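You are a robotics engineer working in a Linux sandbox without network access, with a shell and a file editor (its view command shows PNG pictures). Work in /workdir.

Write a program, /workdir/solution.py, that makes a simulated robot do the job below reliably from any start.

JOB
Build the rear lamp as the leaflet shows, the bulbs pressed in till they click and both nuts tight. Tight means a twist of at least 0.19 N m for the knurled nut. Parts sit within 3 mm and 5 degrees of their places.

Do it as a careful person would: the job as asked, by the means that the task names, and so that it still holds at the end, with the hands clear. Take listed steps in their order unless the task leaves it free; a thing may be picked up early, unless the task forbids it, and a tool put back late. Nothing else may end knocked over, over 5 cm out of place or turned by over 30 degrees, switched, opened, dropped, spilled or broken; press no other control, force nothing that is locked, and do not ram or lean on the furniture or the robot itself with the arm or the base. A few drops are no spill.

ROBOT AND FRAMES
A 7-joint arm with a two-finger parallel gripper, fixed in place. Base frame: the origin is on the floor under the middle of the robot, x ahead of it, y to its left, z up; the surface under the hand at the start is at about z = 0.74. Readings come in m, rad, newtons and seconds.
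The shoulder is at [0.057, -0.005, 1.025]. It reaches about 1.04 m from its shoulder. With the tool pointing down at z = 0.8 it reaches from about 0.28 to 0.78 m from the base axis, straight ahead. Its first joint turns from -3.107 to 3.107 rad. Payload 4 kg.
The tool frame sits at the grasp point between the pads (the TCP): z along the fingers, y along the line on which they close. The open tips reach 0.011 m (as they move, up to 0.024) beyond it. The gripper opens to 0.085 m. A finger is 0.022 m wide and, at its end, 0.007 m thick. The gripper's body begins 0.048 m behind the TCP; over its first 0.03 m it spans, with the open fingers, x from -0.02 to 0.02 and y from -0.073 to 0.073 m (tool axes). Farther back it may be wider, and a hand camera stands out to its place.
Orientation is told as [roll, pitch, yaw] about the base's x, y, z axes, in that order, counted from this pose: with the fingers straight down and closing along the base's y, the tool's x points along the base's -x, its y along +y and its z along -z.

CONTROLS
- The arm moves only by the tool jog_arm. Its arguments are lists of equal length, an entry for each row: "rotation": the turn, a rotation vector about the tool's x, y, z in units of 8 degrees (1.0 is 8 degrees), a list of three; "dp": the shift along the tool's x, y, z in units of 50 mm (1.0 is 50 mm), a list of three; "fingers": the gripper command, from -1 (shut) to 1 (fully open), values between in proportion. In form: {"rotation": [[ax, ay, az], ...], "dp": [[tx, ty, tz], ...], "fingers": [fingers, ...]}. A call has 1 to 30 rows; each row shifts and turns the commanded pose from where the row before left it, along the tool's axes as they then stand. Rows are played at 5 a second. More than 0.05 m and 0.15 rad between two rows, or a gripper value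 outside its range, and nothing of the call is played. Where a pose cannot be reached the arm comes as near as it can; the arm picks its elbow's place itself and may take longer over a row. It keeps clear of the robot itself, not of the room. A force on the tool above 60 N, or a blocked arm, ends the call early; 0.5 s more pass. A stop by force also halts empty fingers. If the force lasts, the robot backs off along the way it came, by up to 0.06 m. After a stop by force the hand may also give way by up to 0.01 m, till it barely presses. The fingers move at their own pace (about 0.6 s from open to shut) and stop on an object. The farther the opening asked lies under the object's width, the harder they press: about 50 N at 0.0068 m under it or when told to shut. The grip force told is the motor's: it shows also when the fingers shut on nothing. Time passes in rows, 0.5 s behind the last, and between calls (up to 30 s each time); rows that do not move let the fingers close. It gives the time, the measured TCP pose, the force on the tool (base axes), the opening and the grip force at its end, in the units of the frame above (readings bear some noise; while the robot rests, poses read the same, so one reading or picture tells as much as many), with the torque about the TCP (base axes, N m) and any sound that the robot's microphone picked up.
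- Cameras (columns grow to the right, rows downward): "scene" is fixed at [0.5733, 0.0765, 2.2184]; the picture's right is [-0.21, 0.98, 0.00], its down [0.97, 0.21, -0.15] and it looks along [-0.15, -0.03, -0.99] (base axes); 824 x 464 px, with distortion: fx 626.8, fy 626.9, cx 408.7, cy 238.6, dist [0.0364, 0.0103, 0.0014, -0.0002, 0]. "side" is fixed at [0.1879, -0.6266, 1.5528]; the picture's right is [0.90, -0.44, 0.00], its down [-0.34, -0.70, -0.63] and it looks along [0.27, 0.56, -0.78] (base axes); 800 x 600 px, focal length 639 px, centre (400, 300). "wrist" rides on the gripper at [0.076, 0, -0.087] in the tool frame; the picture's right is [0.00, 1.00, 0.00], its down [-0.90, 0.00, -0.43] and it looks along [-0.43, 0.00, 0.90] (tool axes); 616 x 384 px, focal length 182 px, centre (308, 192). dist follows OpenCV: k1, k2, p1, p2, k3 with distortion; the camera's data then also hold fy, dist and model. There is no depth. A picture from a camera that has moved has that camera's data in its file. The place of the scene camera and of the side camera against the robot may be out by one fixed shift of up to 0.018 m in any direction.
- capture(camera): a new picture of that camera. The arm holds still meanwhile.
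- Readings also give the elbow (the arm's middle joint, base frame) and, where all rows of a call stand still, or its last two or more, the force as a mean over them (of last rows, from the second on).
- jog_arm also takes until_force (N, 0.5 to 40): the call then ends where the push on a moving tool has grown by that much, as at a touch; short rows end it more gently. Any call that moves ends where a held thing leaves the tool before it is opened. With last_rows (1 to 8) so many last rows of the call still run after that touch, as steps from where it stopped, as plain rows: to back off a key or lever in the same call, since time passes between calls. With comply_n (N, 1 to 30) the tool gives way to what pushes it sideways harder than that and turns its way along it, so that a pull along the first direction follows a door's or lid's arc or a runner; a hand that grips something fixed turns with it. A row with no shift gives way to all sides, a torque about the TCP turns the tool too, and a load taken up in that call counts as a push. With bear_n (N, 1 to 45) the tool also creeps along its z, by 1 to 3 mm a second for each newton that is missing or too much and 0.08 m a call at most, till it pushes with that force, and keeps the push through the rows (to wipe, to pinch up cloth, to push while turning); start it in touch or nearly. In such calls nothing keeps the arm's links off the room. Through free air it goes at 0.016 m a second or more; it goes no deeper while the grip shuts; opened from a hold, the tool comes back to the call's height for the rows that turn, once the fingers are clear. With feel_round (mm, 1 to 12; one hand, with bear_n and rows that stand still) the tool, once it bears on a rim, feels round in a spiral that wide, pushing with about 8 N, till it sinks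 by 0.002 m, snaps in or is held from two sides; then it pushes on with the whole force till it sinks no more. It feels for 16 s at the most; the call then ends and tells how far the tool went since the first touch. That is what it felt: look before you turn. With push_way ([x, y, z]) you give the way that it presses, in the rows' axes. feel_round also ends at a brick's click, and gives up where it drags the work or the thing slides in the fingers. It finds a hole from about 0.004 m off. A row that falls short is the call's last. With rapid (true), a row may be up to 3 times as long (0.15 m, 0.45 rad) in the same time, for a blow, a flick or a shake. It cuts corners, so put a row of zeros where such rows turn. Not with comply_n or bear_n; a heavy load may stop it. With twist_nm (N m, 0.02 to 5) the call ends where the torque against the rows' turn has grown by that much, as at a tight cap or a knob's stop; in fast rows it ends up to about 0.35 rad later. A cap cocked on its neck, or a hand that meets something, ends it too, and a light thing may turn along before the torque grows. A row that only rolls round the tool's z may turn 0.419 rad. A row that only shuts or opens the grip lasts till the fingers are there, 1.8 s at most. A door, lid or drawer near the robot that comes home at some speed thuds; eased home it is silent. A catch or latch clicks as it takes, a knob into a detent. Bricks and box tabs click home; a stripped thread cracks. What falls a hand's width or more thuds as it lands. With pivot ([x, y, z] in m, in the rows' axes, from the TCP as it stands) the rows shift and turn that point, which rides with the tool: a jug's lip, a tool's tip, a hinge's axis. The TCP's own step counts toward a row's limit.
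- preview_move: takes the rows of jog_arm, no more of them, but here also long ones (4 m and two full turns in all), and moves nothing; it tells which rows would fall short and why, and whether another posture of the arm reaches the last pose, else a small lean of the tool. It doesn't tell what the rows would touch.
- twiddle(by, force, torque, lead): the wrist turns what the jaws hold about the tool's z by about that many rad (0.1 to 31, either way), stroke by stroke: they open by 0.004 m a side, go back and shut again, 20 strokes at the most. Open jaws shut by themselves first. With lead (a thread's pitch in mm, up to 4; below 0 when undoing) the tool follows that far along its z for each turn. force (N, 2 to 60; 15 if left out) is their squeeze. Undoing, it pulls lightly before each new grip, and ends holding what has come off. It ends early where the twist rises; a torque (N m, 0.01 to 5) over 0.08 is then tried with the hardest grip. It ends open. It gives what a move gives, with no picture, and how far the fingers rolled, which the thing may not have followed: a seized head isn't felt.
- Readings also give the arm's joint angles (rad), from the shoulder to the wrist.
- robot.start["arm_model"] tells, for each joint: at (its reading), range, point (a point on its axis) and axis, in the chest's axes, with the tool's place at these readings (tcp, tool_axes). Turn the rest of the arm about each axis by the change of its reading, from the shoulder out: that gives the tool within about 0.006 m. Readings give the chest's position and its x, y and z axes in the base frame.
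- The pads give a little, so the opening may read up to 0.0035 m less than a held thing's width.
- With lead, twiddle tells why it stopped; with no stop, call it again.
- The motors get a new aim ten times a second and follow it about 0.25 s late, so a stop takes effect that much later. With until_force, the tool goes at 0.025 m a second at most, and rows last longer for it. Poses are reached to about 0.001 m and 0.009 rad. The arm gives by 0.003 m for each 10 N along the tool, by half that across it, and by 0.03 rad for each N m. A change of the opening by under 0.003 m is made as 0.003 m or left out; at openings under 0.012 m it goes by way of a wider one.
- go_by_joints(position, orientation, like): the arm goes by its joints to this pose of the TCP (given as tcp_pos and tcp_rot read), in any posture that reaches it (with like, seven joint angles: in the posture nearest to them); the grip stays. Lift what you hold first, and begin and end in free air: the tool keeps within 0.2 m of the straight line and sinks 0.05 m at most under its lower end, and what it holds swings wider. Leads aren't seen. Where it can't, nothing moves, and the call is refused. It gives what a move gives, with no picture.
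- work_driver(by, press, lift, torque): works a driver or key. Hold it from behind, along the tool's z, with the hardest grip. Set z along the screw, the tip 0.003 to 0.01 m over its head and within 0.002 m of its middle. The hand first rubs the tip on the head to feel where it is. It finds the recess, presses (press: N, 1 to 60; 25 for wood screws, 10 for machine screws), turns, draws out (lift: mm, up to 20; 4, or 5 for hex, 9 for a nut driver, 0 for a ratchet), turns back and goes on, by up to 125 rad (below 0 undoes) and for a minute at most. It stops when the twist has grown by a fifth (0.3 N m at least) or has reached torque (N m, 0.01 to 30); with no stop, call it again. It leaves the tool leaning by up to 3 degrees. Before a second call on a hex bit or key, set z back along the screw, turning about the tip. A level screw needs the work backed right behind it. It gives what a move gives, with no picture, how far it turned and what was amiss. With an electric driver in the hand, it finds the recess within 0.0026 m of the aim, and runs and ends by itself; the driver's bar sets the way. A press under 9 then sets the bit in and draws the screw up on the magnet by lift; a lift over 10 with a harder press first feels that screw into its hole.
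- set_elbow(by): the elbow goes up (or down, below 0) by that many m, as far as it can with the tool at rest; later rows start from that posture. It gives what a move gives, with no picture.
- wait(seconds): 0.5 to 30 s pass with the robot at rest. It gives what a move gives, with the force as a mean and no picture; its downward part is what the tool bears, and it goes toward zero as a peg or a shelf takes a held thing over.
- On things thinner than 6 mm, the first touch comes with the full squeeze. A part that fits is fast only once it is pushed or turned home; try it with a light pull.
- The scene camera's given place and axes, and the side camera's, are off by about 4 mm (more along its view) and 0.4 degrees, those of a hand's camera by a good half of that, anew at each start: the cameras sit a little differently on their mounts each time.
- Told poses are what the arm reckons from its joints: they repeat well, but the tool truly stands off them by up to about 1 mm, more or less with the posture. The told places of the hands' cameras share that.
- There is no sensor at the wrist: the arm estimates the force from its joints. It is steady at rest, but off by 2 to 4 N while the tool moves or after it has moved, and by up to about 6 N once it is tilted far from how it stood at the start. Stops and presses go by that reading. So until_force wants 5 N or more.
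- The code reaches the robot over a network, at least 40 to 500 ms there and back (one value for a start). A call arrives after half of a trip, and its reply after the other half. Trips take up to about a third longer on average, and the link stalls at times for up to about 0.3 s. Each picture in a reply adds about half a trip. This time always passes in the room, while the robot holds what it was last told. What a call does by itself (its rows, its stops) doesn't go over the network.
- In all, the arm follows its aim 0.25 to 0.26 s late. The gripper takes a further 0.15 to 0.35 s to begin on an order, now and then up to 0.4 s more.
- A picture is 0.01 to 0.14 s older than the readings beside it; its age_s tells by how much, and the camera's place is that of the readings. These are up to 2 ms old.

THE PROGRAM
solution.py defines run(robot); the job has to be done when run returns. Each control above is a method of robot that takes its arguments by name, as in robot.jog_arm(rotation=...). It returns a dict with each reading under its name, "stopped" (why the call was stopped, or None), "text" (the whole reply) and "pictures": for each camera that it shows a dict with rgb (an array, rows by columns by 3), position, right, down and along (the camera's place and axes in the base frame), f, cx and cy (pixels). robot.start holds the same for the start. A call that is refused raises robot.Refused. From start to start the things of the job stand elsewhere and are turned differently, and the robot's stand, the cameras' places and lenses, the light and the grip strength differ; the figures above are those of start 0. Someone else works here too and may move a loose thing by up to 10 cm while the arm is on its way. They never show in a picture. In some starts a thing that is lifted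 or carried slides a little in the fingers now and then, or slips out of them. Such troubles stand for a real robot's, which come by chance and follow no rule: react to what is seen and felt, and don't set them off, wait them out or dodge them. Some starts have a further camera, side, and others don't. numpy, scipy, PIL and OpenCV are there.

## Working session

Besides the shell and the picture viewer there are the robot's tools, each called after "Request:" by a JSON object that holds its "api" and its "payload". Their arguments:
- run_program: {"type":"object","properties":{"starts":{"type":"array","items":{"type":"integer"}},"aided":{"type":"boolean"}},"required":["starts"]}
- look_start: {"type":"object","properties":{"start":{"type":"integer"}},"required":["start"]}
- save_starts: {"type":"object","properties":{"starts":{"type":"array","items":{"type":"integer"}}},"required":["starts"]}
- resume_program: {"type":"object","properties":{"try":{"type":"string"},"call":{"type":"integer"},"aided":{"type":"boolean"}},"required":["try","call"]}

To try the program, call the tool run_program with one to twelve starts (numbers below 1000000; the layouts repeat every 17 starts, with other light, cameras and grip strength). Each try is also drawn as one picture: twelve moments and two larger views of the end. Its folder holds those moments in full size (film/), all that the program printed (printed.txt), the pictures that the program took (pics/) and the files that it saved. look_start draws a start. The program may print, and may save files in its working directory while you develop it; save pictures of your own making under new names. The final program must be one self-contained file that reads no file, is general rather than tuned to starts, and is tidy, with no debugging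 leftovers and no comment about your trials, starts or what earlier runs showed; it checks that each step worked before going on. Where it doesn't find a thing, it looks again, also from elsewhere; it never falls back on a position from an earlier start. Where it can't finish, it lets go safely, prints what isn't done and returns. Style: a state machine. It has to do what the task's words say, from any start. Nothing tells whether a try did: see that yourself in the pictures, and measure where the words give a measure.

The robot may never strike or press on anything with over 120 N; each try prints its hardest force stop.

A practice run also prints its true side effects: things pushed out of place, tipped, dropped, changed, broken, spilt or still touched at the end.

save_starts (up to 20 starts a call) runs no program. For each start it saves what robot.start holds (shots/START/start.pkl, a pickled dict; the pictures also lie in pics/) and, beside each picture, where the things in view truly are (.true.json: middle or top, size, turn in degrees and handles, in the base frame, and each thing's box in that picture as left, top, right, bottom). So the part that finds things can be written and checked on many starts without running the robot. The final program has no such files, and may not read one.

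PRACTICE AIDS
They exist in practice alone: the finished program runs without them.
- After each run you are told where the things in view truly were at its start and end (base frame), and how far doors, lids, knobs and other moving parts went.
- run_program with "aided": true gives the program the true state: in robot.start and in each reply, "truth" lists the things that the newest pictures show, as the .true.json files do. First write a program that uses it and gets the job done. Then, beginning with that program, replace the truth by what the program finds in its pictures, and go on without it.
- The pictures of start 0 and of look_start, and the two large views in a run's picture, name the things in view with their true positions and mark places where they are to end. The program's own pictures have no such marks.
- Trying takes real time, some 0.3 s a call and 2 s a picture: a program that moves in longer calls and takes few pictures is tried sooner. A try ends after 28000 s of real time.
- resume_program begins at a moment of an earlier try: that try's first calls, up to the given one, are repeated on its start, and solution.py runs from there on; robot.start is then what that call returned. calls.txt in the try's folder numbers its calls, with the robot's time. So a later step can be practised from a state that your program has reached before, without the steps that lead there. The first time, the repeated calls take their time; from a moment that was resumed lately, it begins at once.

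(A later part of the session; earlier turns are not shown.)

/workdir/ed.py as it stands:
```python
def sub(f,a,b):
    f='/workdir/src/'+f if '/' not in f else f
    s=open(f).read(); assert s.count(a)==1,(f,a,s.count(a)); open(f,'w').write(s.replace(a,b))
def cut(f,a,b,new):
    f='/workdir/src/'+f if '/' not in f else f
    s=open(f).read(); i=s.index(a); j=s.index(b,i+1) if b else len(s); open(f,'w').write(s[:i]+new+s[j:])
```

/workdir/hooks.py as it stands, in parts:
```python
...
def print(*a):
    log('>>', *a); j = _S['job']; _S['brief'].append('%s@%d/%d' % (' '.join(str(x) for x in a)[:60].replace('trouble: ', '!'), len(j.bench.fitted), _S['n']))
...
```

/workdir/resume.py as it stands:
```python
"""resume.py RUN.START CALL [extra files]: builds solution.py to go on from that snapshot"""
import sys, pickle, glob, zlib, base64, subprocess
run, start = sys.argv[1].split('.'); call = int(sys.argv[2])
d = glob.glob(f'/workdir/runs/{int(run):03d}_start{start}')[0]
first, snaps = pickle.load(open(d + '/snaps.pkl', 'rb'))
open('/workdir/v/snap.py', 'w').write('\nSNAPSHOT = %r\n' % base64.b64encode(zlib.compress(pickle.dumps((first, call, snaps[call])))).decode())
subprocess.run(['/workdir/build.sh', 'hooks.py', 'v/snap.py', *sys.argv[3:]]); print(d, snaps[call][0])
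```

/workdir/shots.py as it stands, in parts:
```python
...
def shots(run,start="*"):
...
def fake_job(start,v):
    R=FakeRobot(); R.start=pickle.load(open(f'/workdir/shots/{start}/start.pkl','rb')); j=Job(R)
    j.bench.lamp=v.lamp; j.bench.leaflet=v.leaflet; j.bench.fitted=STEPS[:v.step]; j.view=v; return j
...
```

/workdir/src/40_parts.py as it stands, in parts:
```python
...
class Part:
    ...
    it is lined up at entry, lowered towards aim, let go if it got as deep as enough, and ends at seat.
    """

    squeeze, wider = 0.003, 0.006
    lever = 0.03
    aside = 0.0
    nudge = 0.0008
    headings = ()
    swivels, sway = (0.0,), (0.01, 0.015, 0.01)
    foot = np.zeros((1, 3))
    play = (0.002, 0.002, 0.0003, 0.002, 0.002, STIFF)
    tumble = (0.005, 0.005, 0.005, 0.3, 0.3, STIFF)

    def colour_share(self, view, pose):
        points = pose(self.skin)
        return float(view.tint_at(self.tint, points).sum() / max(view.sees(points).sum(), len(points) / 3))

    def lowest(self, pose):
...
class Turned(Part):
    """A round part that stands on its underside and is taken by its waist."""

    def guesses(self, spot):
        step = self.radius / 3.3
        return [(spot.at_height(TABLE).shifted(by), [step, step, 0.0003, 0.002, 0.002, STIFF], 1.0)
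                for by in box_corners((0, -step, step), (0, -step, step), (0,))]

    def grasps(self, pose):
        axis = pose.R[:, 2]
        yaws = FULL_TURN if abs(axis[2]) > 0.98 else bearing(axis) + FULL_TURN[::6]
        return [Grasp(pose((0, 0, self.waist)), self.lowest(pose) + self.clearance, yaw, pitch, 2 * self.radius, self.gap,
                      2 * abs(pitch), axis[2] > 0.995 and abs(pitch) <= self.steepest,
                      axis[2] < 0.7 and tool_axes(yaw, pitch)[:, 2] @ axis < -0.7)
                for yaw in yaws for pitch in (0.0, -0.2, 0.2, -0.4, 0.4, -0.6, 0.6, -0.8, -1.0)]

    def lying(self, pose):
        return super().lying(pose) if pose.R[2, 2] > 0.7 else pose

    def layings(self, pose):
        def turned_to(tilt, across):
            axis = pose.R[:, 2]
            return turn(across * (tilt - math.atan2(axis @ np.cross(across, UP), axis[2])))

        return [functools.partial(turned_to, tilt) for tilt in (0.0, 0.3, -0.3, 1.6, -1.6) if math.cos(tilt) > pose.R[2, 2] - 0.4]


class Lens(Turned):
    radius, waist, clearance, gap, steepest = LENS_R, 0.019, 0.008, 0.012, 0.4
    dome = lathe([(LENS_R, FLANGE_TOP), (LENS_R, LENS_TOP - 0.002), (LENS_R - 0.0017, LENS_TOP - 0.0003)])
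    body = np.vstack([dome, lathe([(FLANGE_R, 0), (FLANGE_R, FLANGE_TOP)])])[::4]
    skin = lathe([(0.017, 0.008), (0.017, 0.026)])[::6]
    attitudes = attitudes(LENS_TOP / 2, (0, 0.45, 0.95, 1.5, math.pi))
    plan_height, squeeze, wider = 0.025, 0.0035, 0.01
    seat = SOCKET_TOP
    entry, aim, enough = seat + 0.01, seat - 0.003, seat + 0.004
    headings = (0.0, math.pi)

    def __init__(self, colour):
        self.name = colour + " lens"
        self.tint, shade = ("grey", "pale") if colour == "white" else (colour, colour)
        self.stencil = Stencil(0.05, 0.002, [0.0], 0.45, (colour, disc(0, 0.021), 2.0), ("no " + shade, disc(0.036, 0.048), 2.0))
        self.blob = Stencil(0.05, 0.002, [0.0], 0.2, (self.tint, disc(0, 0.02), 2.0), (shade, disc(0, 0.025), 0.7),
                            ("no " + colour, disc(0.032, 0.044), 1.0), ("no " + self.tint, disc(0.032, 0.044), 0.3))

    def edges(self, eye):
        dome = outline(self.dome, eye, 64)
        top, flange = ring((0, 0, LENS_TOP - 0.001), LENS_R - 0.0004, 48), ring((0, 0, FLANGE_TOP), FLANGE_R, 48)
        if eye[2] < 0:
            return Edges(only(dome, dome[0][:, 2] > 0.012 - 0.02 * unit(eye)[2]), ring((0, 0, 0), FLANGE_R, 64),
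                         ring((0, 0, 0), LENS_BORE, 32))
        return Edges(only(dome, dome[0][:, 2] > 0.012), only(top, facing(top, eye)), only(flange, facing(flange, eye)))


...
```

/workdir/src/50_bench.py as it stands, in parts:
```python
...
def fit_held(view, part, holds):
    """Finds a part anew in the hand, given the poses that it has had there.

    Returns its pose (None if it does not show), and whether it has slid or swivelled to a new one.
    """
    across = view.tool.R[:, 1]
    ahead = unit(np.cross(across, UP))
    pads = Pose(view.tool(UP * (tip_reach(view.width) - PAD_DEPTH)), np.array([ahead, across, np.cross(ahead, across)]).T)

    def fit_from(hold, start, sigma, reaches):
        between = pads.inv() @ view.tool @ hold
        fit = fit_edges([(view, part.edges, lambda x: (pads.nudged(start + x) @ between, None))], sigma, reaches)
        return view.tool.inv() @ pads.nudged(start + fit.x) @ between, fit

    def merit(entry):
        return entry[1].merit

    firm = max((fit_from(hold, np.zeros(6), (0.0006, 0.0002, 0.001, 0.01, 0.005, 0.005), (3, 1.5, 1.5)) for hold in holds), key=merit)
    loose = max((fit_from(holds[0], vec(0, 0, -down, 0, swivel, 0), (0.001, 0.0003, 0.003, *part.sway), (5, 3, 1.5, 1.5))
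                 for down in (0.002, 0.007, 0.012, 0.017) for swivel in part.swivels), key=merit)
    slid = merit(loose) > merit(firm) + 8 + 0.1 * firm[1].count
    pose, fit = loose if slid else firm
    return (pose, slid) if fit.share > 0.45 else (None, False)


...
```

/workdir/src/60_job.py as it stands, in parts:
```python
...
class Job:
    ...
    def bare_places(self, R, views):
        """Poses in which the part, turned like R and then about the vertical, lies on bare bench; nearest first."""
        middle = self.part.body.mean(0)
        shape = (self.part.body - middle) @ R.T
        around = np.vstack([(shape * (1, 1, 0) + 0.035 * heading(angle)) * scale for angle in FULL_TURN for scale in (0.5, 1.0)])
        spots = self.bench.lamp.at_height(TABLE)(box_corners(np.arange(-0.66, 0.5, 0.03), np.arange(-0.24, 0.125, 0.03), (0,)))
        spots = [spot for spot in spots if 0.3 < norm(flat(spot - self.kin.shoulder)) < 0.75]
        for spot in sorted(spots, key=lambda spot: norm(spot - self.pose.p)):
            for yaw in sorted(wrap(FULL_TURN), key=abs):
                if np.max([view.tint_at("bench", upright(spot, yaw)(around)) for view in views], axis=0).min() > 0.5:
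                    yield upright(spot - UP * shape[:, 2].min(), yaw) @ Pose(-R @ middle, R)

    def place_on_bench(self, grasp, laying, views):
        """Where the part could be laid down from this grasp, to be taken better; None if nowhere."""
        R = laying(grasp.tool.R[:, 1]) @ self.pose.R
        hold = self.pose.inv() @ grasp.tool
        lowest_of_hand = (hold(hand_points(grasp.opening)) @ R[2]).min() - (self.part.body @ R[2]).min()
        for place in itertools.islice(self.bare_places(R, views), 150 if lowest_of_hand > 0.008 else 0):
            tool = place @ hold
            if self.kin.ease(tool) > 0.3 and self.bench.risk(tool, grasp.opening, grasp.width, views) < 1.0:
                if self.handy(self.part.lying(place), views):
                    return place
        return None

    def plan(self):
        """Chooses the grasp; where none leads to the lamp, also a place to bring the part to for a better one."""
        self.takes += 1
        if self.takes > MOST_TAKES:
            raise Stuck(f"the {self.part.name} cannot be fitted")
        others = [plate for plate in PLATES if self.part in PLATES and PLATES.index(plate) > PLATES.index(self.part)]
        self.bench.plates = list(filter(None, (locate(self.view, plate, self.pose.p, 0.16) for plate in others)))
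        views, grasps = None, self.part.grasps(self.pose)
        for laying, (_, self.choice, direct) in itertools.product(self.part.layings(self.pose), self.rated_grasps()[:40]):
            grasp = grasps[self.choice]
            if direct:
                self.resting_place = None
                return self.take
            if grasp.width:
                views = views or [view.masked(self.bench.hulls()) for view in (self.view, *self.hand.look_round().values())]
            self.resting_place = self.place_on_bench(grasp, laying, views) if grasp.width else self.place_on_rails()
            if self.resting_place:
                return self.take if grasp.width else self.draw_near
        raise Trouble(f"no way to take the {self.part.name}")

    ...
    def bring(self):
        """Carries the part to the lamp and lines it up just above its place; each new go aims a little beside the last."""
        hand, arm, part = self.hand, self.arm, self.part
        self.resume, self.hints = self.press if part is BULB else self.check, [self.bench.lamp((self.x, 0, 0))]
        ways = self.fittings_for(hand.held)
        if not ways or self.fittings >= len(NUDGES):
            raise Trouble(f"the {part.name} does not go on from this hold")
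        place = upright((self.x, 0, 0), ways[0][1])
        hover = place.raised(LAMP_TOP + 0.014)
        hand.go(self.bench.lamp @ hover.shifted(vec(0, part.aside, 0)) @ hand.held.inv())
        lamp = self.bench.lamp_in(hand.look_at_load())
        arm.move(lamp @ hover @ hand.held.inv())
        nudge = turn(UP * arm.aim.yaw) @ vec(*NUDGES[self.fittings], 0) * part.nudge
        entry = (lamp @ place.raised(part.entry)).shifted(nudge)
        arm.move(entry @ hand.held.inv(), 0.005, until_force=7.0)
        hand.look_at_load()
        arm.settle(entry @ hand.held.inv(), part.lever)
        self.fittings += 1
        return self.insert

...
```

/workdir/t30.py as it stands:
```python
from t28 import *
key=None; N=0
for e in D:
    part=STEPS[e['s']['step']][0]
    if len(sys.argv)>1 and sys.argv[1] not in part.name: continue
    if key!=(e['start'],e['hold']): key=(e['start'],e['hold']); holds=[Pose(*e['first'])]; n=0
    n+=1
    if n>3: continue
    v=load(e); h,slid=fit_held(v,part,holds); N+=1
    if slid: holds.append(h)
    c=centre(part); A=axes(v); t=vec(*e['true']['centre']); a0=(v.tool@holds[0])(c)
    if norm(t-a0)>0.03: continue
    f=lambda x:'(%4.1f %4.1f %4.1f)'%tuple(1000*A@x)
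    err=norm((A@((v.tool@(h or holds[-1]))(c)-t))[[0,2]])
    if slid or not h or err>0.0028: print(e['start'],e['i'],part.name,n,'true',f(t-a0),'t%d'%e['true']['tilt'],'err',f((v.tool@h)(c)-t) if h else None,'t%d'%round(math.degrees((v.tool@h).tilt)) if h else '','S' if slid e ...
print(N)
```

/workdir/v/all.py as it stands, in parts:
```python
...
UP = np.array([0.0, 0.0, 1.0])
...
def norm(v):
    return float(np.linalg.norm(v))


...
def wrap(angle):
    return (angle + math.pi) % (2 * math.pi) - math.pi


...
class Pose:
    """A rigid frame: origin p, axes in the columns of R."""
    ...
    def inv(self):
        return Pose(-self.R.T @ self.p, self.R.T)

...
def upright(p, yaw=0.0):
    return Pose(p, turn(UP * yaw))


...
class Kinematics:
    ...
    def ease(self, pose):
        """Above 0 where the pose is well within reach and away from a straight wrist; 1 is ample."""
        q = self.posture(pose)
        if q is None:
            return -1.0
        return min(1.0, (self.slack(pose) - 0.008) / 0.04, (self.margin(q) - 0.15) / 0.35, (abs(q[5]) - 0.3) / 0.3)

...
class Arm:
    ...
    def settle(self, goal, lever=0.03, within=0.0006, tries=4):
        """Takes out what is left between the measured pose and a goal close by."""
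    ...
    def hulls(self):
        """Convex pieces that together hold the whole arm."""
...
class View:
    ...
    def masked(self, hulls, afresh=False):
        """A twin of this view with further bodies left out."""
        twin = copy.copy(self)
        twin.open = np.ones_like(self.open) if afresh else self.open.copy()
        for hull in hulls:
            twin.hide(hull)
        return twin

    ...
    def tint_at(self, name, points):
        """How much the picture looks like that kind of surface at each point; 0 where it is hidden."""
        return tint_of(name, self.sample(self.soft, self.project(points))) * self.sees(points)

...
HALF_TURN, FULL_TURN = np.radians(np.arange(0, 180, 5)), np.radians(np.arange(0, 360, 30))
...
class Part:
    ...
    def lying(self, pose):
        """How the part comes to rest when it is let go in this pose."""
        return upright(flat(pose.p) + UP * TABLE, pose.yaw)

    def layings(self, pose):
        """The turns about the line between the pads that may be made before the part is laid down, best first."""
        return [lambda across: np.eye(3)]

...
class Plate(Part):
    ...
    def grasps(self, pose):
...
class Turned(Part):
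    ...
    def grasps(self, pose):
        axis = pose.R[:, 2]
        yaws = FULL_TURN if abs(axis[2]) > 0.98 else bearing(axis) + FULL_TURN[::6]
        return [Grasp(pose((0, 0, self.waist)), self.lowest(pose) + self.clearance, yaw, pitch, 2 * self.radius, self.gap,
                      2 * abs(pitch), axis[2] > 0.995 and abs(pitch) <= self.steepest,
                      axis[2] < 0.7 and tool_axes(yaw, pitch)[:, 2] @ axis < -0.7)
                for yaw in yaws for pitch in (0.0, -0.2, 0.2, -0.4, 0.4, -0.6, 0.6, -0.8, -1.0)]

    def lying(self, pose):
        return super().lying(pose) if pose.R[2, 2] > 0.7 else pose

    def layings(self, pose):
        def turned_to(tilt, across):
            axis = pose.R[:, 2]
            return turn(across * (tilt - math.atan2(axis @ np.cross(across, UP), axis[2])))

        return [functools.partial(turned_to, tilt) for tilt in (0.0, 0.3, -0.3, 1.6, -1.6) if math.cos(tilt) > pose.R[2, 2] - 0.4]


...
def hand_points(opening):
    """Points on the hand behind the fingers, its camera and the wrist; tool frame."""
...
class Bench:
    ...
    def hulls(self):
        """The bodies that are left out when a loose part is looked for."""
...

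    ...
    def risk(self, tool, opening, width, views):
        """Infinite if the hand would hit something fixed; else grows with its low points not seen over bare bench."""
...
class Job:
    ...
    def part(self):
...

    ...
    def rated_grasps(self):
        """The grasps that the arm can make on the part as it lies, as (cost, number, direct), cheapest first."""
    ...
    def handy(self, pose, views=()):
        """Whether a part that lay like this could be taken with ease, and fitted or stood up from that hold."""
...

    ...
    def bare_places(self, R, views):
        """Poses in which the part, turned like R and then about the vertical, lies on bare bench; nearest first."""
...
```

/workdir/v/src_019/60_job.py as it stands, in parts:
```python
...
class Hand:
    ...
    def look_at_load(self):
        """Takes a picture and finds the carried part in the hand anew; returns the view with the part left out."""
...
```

```bash
cd /workdir; cat > t33.py <<'E'
from shots import *
import time
V=shots(25,16); v=V[2]; j=fake_job(16,v); part=v.part
fixed={w.s['cam']:w for w in V[:6] if w.s['cam']!='wrist'}
j.pose=V[4].pose; views=[w.masked(j.bench.hulls()) for w in (v,*fixed.values())]
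G=part.grasps(j.pose); rated=j.rated_grasps(); print(len(rated))
for c,n,d in rated:
    g=G[n]; out=[]
    for lay in part.layings(j.pose)[3:]:
        R=lay(g.tool.R[:,1])@j.pose.R; hold=j.pose.inv()@g.tool
        low=(hold(hand_points(g.opening))@R[2]).min()-(part.body@R[2]).min()
        if low<0.008: continue
        k=[0,0,0,0]
        for place in itertools.islice(j.bare_places(R,views),150):
            T=place@hold; k[0]+=1
            if j.kin.ease(T)>0.3:
                k[1]+=1
                if j.bench.risk(T,g.opening,g.width,views)<1:
                    k[2]+=1; k[3]+=j.handy(part.lying(place),views)
        out.append((round(low,3),k))
    if out: print('%.2f'%c,n,'pitch %.1f'%(g.tool.tilt*(1 if g.tool.R[2,0]<0 else -1)),out)
E
python3 t33.py
```

```text
27
3.80 4 pitch 0.4 [(np.float64(0.023), [150, 34, 8, 0])]
3.80 22 pitch 0.4 [(np.float64(0.022), [150, 35, 8, 0])]
4.19 31 pitch 0.4 [(np.float64(0.022), [150, 34, 8, 0])]
4.21 33 pitch 0.6 [(np.float64(0.035), [150, 45, 16, 0])]
4.26 6 pitch 0.6 [(np.float64(0.036), [150, 45, 16, 0])]
4.60 105 pitch 0.6 [(np.float64(0.036), [150, 47, 28, 0])]
4.61 88 pitch -0.8 [(np.float64(0.025), [150, 43, 13, 0])]
4.62 103 pitch 0.4 [(np.float64(0.024), [150, 35, 8, 0])]
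4.73 52 pitch -0.8 [(np.float64(0.027), [150, 45, 18, 0])]
4.73 61 pitch -0.8 [(np.float64(0.027), [150, 43, 16, 0])]
5.06 89 pitch -1.0 [(np.float64(0.049), [150, 45, 29, 0])]
5.14 79 pitch -0.8 [(np.float64(0.025), [150, 44, 13, 0])]
5.16 53 pitch -1.0 [(np.float64(0.049), [150, 46, 34, 0])]
```

```bash
cd /workdir; python3 - <<'E'
from ed import *
cut('60_job.py','''        for spot in sorted(spots, key=lambda spot: norm(spot - self.pose.p)):''','''    def place_on_bench''','''        offered = []
        for spot in sorted(spots, key=lambda spot: norm(spot - self.pose.p)):
            if all(norm(spot - other) > 0.05 for other in offered):
                for yaw in sorted(wrap(FULL_TURN), key=abs):
                    if np.max([view.tint_at("bench", upright(spot, yaw)(around)) for view in views], axis=0).min() > 0.5:
                        offered.append(spot)
                        yield upright(spot - UP * shape[:, 2].min(), yaw) @ Pose(-R @ middle, R)

''')
sub('60_job.py','''        for place in itertools.islice(self.bare_places(R, views), 150 if lowest_of_hand > 0.008 else 0):''','''        for place in self.bare_places(R, views) if lowest_of_hand > 0.008 else ():''')
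E
sed -i 's/itertools.islice(j.bare_places(R,views),150)/j.bare_places(R,views)/' t33.py; time python3 t33.py
```

```text
27
3.80 4 pitch 0.4 [(np.float64(0.023), [171, 37, 17, 1])]
3.80 22 pitch 0.4 [(np.float64(0.022), [171, 36, 17, 1])]
4.19 31 pitch 0.4 [(np.float64(0.022), [171, 36, 17, 1])]
4.21 33 pitch 0.6 [(np.float64(0.035), [171, 51, 34, 3])]
4.26 6 pitch 0.6 [(np.float64(0.036), [171, 51, 34, 3])]
4.60 105 pitch 0.6 [(np.float64(0.036), [171, 52, 39, 4])]
4.61 88 pitch -0.8 [(np.float64(0.025), [171, 60, 42, 3])]
4.62 103 pitch 0.4 [(np.float64(0.024), [171, 38, 18, 0])]
4.73 52 pitch -0.8 [(np.float64(0.027), [171, 61, 47, 3])]
4.73 61 pitch -0.8 [(np.float64(0.027), [171, 60, 43, 3])]
5.06 89 pitch -1.0 [(np.float64(0.049), [171, 71, 54, 3])]
5.14 79 pitch -0.8 [(np.float64(0.025), [171, 60, 42, 3])]
5.16 53 pitch -1.0 [(np.float64(0.049), [171, 71, 56, 4])]
real	0m22.653s
user	0m22.695s
sys	0m0.144s
```

```bash
cd /workdir; python3 - <<'E'
from ed import *
cut('60_job.py','''        for place in self.bare_places(R, views) if lowest''','''    def plan(self)''','''        second_best = None
        for place in self.bare_places(R, views) if lowest_of_hand > 0.008 else ():
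            tool = place @ hold
            if self.kin.ease(tool) > 0.3 and self.bench.risk(tool, grasp.opening, grasp.width, views) < 1.0:
                if self.handy(self.part.lying(place), views):
                    return place
                second_best = second_best or place
        return second_best if R[2, 2] > self.pose.R[2, 2] + 0.5 else None

''')
E
python3 resume.py 20.16 459
```

```text
/workdir/runs/020_start16 find
```

Request:
{"api": "resume_program", "payload": {"try": "020_start16", "call": 459, "aided": true}}

```text
start 16: the program ran to its end; ended at 1501 s after 252 calls; force stops 0; side effects: none; picture: runs/027_start16/film.png
truly, at the start (base frame, m): lamp gasket middle [0.315, 0.581, 0.756], turned 47.0 degrees; lamp reflector middle [0.254, 0.636, 0.762], turned 45.0 degrees; amber lens middle [0.401, 0.302, 0.756], turned 5.0 degrees; red lens middle [0.681, 0.398, 0.756], turned 44.0 degrees; white lens middle [0.621, 0.49, 0.756], turned 131.0 degrees; lamp bezel middle [0.165, 0.697, 0.757], turned 46.0 degrees; lamp bulb middle [0.488, 0.185, 0.749], turned -116.0 degrees; lamp bulb middle [0.767, 0.062, 0.749], turned -102.0 degrees; lamp bulb middle [0.738, 0.241, 0.749], turned -17.0 degrees; knurled nut middle [0.658, 0.105, 0.748], turned -104.0 degrees; knurled nut middle [0.319, 0.348, 0.748], turned 119.0 degrees
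truly, at the end (base frame, m): lamp gasket middle [0.488, 0.417, 0.774], turned 135.0 degrees; lamp reflector middle [0.488, 0.417, 0.784], turned -45.0 degrees; amber lens middle [0.444, 0.461, 0.802], turned -41.0 degrees; red lens middle [0.488, 0.417, 0.802], turned -32.0 degrees; white lens middle [0.532, 0.374, 0.802], turned -123.0 degrees; lamp bezel middle [0.489, 0.418, 0.792], turned 135.0 degrees; knurled nut middle [0.576, 0.329, 0.803], turned -84.0 degrees; knurled nut middle [0.399, 0.506, 0.803], turned 111.0 degrees
slid@7; slid@8; the lamp is built@11/711
```

```bash
cd /workdir; grep -v "^      fit" runs/027_start16/log.txt | cut -c1-250 | head -50
```

```text
[find] step 7 call 459 shot 0 t=706 p=[0.618 0.489 0.823] q=[ 0.7  1.1 -0.1  0.7  0.1  1.1 -0.3]
      fallen near [0.6208 0.4896 0.7401] -> [0.6878 0.4273 0.7592] [-0.0013 -0.009  -1.    ] [([0.688, 0.428, 0.756], 180)] cpu 3.0
      fallen near [0.6878 0.4275 0.7727] -> [0.688  0.4278 0.7591] [ 0.0022  0.0107 -0.9999] [([0.688, 0.428, 0.756], 180)] cpu 2.9
    found white lens [0.688  0.4278 0.7591] tilt 3.13 [([0.688, 0.428, 0.756], 180)] cpu 6.3
[plan] step 7 call 472 shot 4 t=722 p=[0.704 0.33  0.843] q=[ 0.4  0.9 -0.2  1.1  0.1  0.8  0.1]
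    grasp 88 cost 1.60 risk 0.02 ease 1.00 pitch 0.80 w 0.046/0.070 rest [0.4595 0.281  0.7665] plates 0 cpu 1.1
[take] step 7 call 474 shot 6 t=722 p=[0.704 0.33  0.843] q=[ 0.4  0.9 -0.2  1.1  0.1  0.8  0.1]
[lay_down] step 7 call 487 shot 8 t=744 p=[0.689 0.416 0.802] q=[ 0.   1.3 -0.9  0.9  0.1  0.8  1.3]
      #489 jog_arm t=752 p=[0.4598, 0.2793, 0.7781] F=[-2.9, -0.2, 0.6] T=[-0.2, -0.45, 0.34] w=0.0527/42 stop='touch' heard=None 
[find] step 7 call 491 shot 8 t=754 p=[0.46  0.28  0.838] q=[ 0.9  0.9 -0.2  1.5  0.8  1.3  0.6]
      fallen near [0.4595 0.281  0.7665] -> [0.4707 0.2719 0.7655] [ 0.4683 -0.8754 -0.1202] [([0.471, 0.27, 0.765], 97)] cpu 2.6
    found white lens [0.4707 0.2719 0.7655] tilt 1.69 [([0.471, 0.27, 0.765], 97)] cpu 2.9
[plan] step 7 call 498 shot 10 t=764 p=[0.465 0.176 0.863] q=[ 0.3  0.5 -0.1  1.8  0.1  0.8  0.1]
    grasp 15 cost 1.20 risk 0.00 ease 1.00 pitch 0.60 w 0.046/0.070 rest [0.4028 0.3331 0.74  ] plates 0 cpu 0.3
[take] step 7 call 500 shot 12 t=764 p=[0.465 0.176 0.863] q=[ 0.3  0.5 -0.1  1.8  0.1  0.8  0.1]
[lay_down] step 7 call 513 shot 14 t=787 p=[0.477 0.259 0.806] q=[ 0.2  0.8 -0.   1.6 -0.7  1.  -0.8]
      #515 jog_arm t=796 p=[0.3916, 0.3397, 0.7657] F=[-2.5, 0.6, 0.1] T=[-0.35, -0.3, 0.17] w=0.0461/20 stop='touch' heard=None 
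[find] step 7 call 517 shot 14 t=798 p=[0.391 0.339 0.826] q=[ 1.9  1.2  0.9  1.7  0.3  0.9 -2.1]
    found white lens [0.4032 0.3326 0.7536] tilt 0.00 [([0.403, 0.333, 0.756], 0)] cpu 0.3
[plan] step 7 call 524 shot 16 t=809 p=[0.425 0.229 0.864] q=[ 0.5  0.5 -0.1  1.8  0.1  0.8  0.2]
    grasp 0 cost 0.00 risk 0.00 ease 1.00 pitch 0.00 w 0.046/0.070 rest None plates 0 cpu 0.4
[take] step 7 call 524 shot 16 t=809 p=[0.425 0.229 0.864] q=[ 0.5  0.5 -0.1  1.8  0.1  0.8  0.2]
[bring] step 7 call 533 shot 18 t=824 p=[0.403 0.332 0.803] q=[ 0.4  0.8 -0.7  1.7  0.6  0.9  1.8]
      held [-0.2  0.  17.7] now [ 0.9  0.1 -1.9] 0.5 SLID TRUE [-0.5  0.6  0.8] 0
      held [-0.2  0.  17.7] now [ 1.   0.1 -1.9] 0.2  TRUE [-1.1 -0.1  1. ] 0
    lined up [-62.   -0.6  24.3 -92.   -0.6  24.4]
[insert] step 7 call 540 shot 20 t=833 p=[0.532 0.374 0.828] q=[ 0.4  1.  -0.5  1.2  0.4  1.1  1.4]
      height 24.3 (enough 18.0)
      #541 jog_arm t=836 p=[0.5321, 0.3738, 0.8248] F=[-0.7, -1.4, 0.6] T=[0.17, -0.11, 0.21] w=0.0452/20 stop='touch' heard=None 
      height 20.9 (enough 18.0)
[bring] step 7 call 542 shot 20 t=836 p=[0.533 0.373 0.828] q=[ 0.4  1.  -0.5  1.2  0.4  1.1  1.4]
      held [-0.2  0.  17.7] now [ 0.9  0.  -2.1] 0.3  TRUE [-0.3  0.8  0.4] 1
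      held [-0.2  0.  17.7] now [ 1.   0.1 -2.1] 0.3  TRUE [-0.1  0.5  0.4] 1
    lined up [-63.   -0.2  24.  -33.   -0.   24. ]
[insert] step 7 call 552 shot 22 t=852 p=[0.532 0.374 0.828] q=[ 0.8  0.9  0.2  1.2 -0.2  1.1 -1.3]
      height 24.0 (enough 18.0)
      #554 jog_arm t=857 p=[0.5321, 0.374, 0.82] F=[-1.4, -3.2, 0.9] T=[0.14, -0.05, 0.05] w=0.0452/20 stop='touch' heard=None 
      height 16.3 (enough 18.0)
[check] step 7 call 556 shot 22 t=859 p=[0.531 0.374 0.88 ] q=[ 0.8  0.8  0.2  1.1 -0.2  1.2 -1.3]
    seen [ 0.2 -0.1  2. ] 0.006 end_step
    true [[-61.4, 0.3, 29.8, 0]]
[find] step 8 call 558 shot 23 t=860 p=[0.531 0.374 0.88 ] q=[ 0.8  0.8  0.2  1.1 -0.2  1.2 -1.3]
    found bezel [0.1648 0.6966 0.7575] tilt 0.00 [([0.165, 0.697, 0.757], 0)] cpu 5.0
[plan] step 8 call 564 shot 26 t=873 p=[0.158 0.656 0.843] q=[ 1.3  0.8 -0.2  1.4  0.3  0.6 -0.2]
    grasp 116 cost 0.00 risk 0.00 ease 1.00 pitch 0.00 w 0.058/0.078 rest None plates 0 cpu 0.6
[take] step 8 call 564 shot 26 t=873 p=[0.158 0.656 0.843] q=[ 1.3  0.8 -0.2  1.4  0.3  0.6 -0.2]
[bring] step 8 call 577 shot 28 t=894 p=[0.143 0.675 0.803] q=[ 1.2  1.2 -0.8  0.7  0.7  1.4  2.2]
      held [-30.6  -0.   14.8] now [-0.6  0.1  3.4] 3.0 SLID TRUE [-0.3 -0.2  4.6] 3
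      held [-30.6  -0.   14.8] now [-0.7  0.1  3.6] 0.2  TRUE [-0.6 -0.3  4.1] 0
    lined up [ -0.2   0.1  48.1 124.8   0.2  47.7]
```

```bash
cd /workdir; python3 - <<'E'
from ed import *
sub('40_parts.py','''    swivels, sway = (0.0,), (0.01, 0.015, 0.01)
''','''    swivels, sway, creep = (0.0,), (0.01, 0.015, 0.01), 0.0006
''')
sub('40_parts.py','''    """A round part that stands on its underside and is taken by its waist."""
''','''    """A round part that stands on its underside and is taken by its waist."""

    creep = 0.0002
''')
sub('40_parts.py','''    plan_height, squeeze, wider = 0.025, 0.0035, 0.01
''','''    plan_height, squeeze, wider, aside = 0.025, 0.0035, 0.01, 0.08
''')
sub('50_bench.py','''(0.0006, 0.0002, 0.001, 0.01, 0.005, 0.005)''','''(part.creep, 0.0002, 0.001, 0.01, 0.005, 0.005)''')
sub('50_bench.py','''(0.001, 0.0003, 0.003, *part.sway)''','''(1.5 * part.creep, 0.0003, 0.003, *part.sway)''')
sub('60_job.py','''        hand.look_at_load()
        arm.settle(entry''','''        if not isinstance(part, Turned):
            hand.look_at_load()
        arm.settle(entry''')
E
python3 t30.py lens; python3 t30.py nut; ./build.sh hooks.py
```

```text
19.1 97 amber lens 2 true ( 0.8  1.8 -0.4) t3 err None    
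19.1 104 red lens 1 true ( 1.4  1.3 -0.9) t1 err None    
19.1 105 red lens 2 true ( 1.5  1.5 -0.8) t1 err None    
19.1 116 white lens 2 true ( 0.6 -1.1 -0.0) t0 err (-0.7  1.1 -0.8) t1 S 
19.11 81 amber lens 1 true ( 1.4  0.6 -0.3) t0 err (-1.3 -0.5  1.7) t0 S 
19.12 112 red lens 2 true ( 2.5 -0.4 -10.2) t0 err (-2.4  0.3  3.4) t0 S BAD
19.2 111 white lens 2 true (-0.5  0.1  0.1) t0 err ( 0.5 -0.1 -0.0) t1 S 
19.3 79 amber lens 2 true ( 1.7 -0.2 -0.9) t0 err (-1.6  0.3  0.5) t1 S 
19.5 73 red lens 1 true (-1.0  0.2 -0.2) t0 err ( 0.9 -0.3 -2.0) t1 S 
19.5 81 white lens 1 true (-0.2  0.6 -0.6) t0 err (-0.0 -0.6 -2.8) t0 S 
19.9 89 amber lens 2 true (-0.6 -0.7 -1.0) t0 err ( 0.4  0.7  0.1) t0 S 
19.9 105 white lens 2 true (-1.0  0.3 -0.5) t0 err ( 1.0 -0.3 -0.8) t0 S 
20.10 99 amber lens 1 true (-0.4 -0.5 -0.2) t0 err ( 0.3  0.5 -1.9) t0 S 
20.12 84 red lens 1 true (-0.6  0.2 -0.2) t0 err None    
20.12 92 white lens 1 true ( 1.6  0.0 -0.3) t0 err (-1.5 -0.1  0.7) t1 S 
20.14 54 amber lens 1 true ( 0.4 -0.2 -0.1) t0 err (-0.5  0.0 -0.9) t0 S 
20.14 75 white lens 2 true ( 0.2 -0.2 -0.7) t1 err (-0.2  0.2 -2.8) t1 S BAD
20.15 93 amber lens 2 true (-0.1  0.8 -0.4) t0 err None    
20.15 108 white lens 1 true ( 1.9 -1.4 -4.5) t3 err (-1.9  1.4  4.4) t0   BAD
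20.15 109 white lens 2 true ( 1.8 -1.2 -4.0) t1 err (-1.8  1.2  3.4) t3   BAD
20.15 110 white lens 3 true ( 1.6 -0.5 -4.5) t4 err (-1.7  0.5  3.5) t2   BAD
20.15 130 white lens 1 true ( 0.5 -0.6 -0.5) t0 err (-0.4  0.7 -1.2) t1 S 
20.16 94 red lens 1 true (-2.1 -0.3  0.5) t1 err ( 2.0  0.3 -4.7) t0 S BAD
20.16 95 red lens 2 true (-1.4  0.0  0.0) t3 err ( 1.1  0.0 -4.2) t2   BAD
20.5 75 white lens 1 true ( 0.1  0.4 -0.2) t0 err (-0.3 -0.4 -2.6) t0 S 
20.6 86 white lens 2 true ( 0.1  0.5 -0.5) t2 err (-0.2 -0.6  1.8) t1 S 
105
53
```

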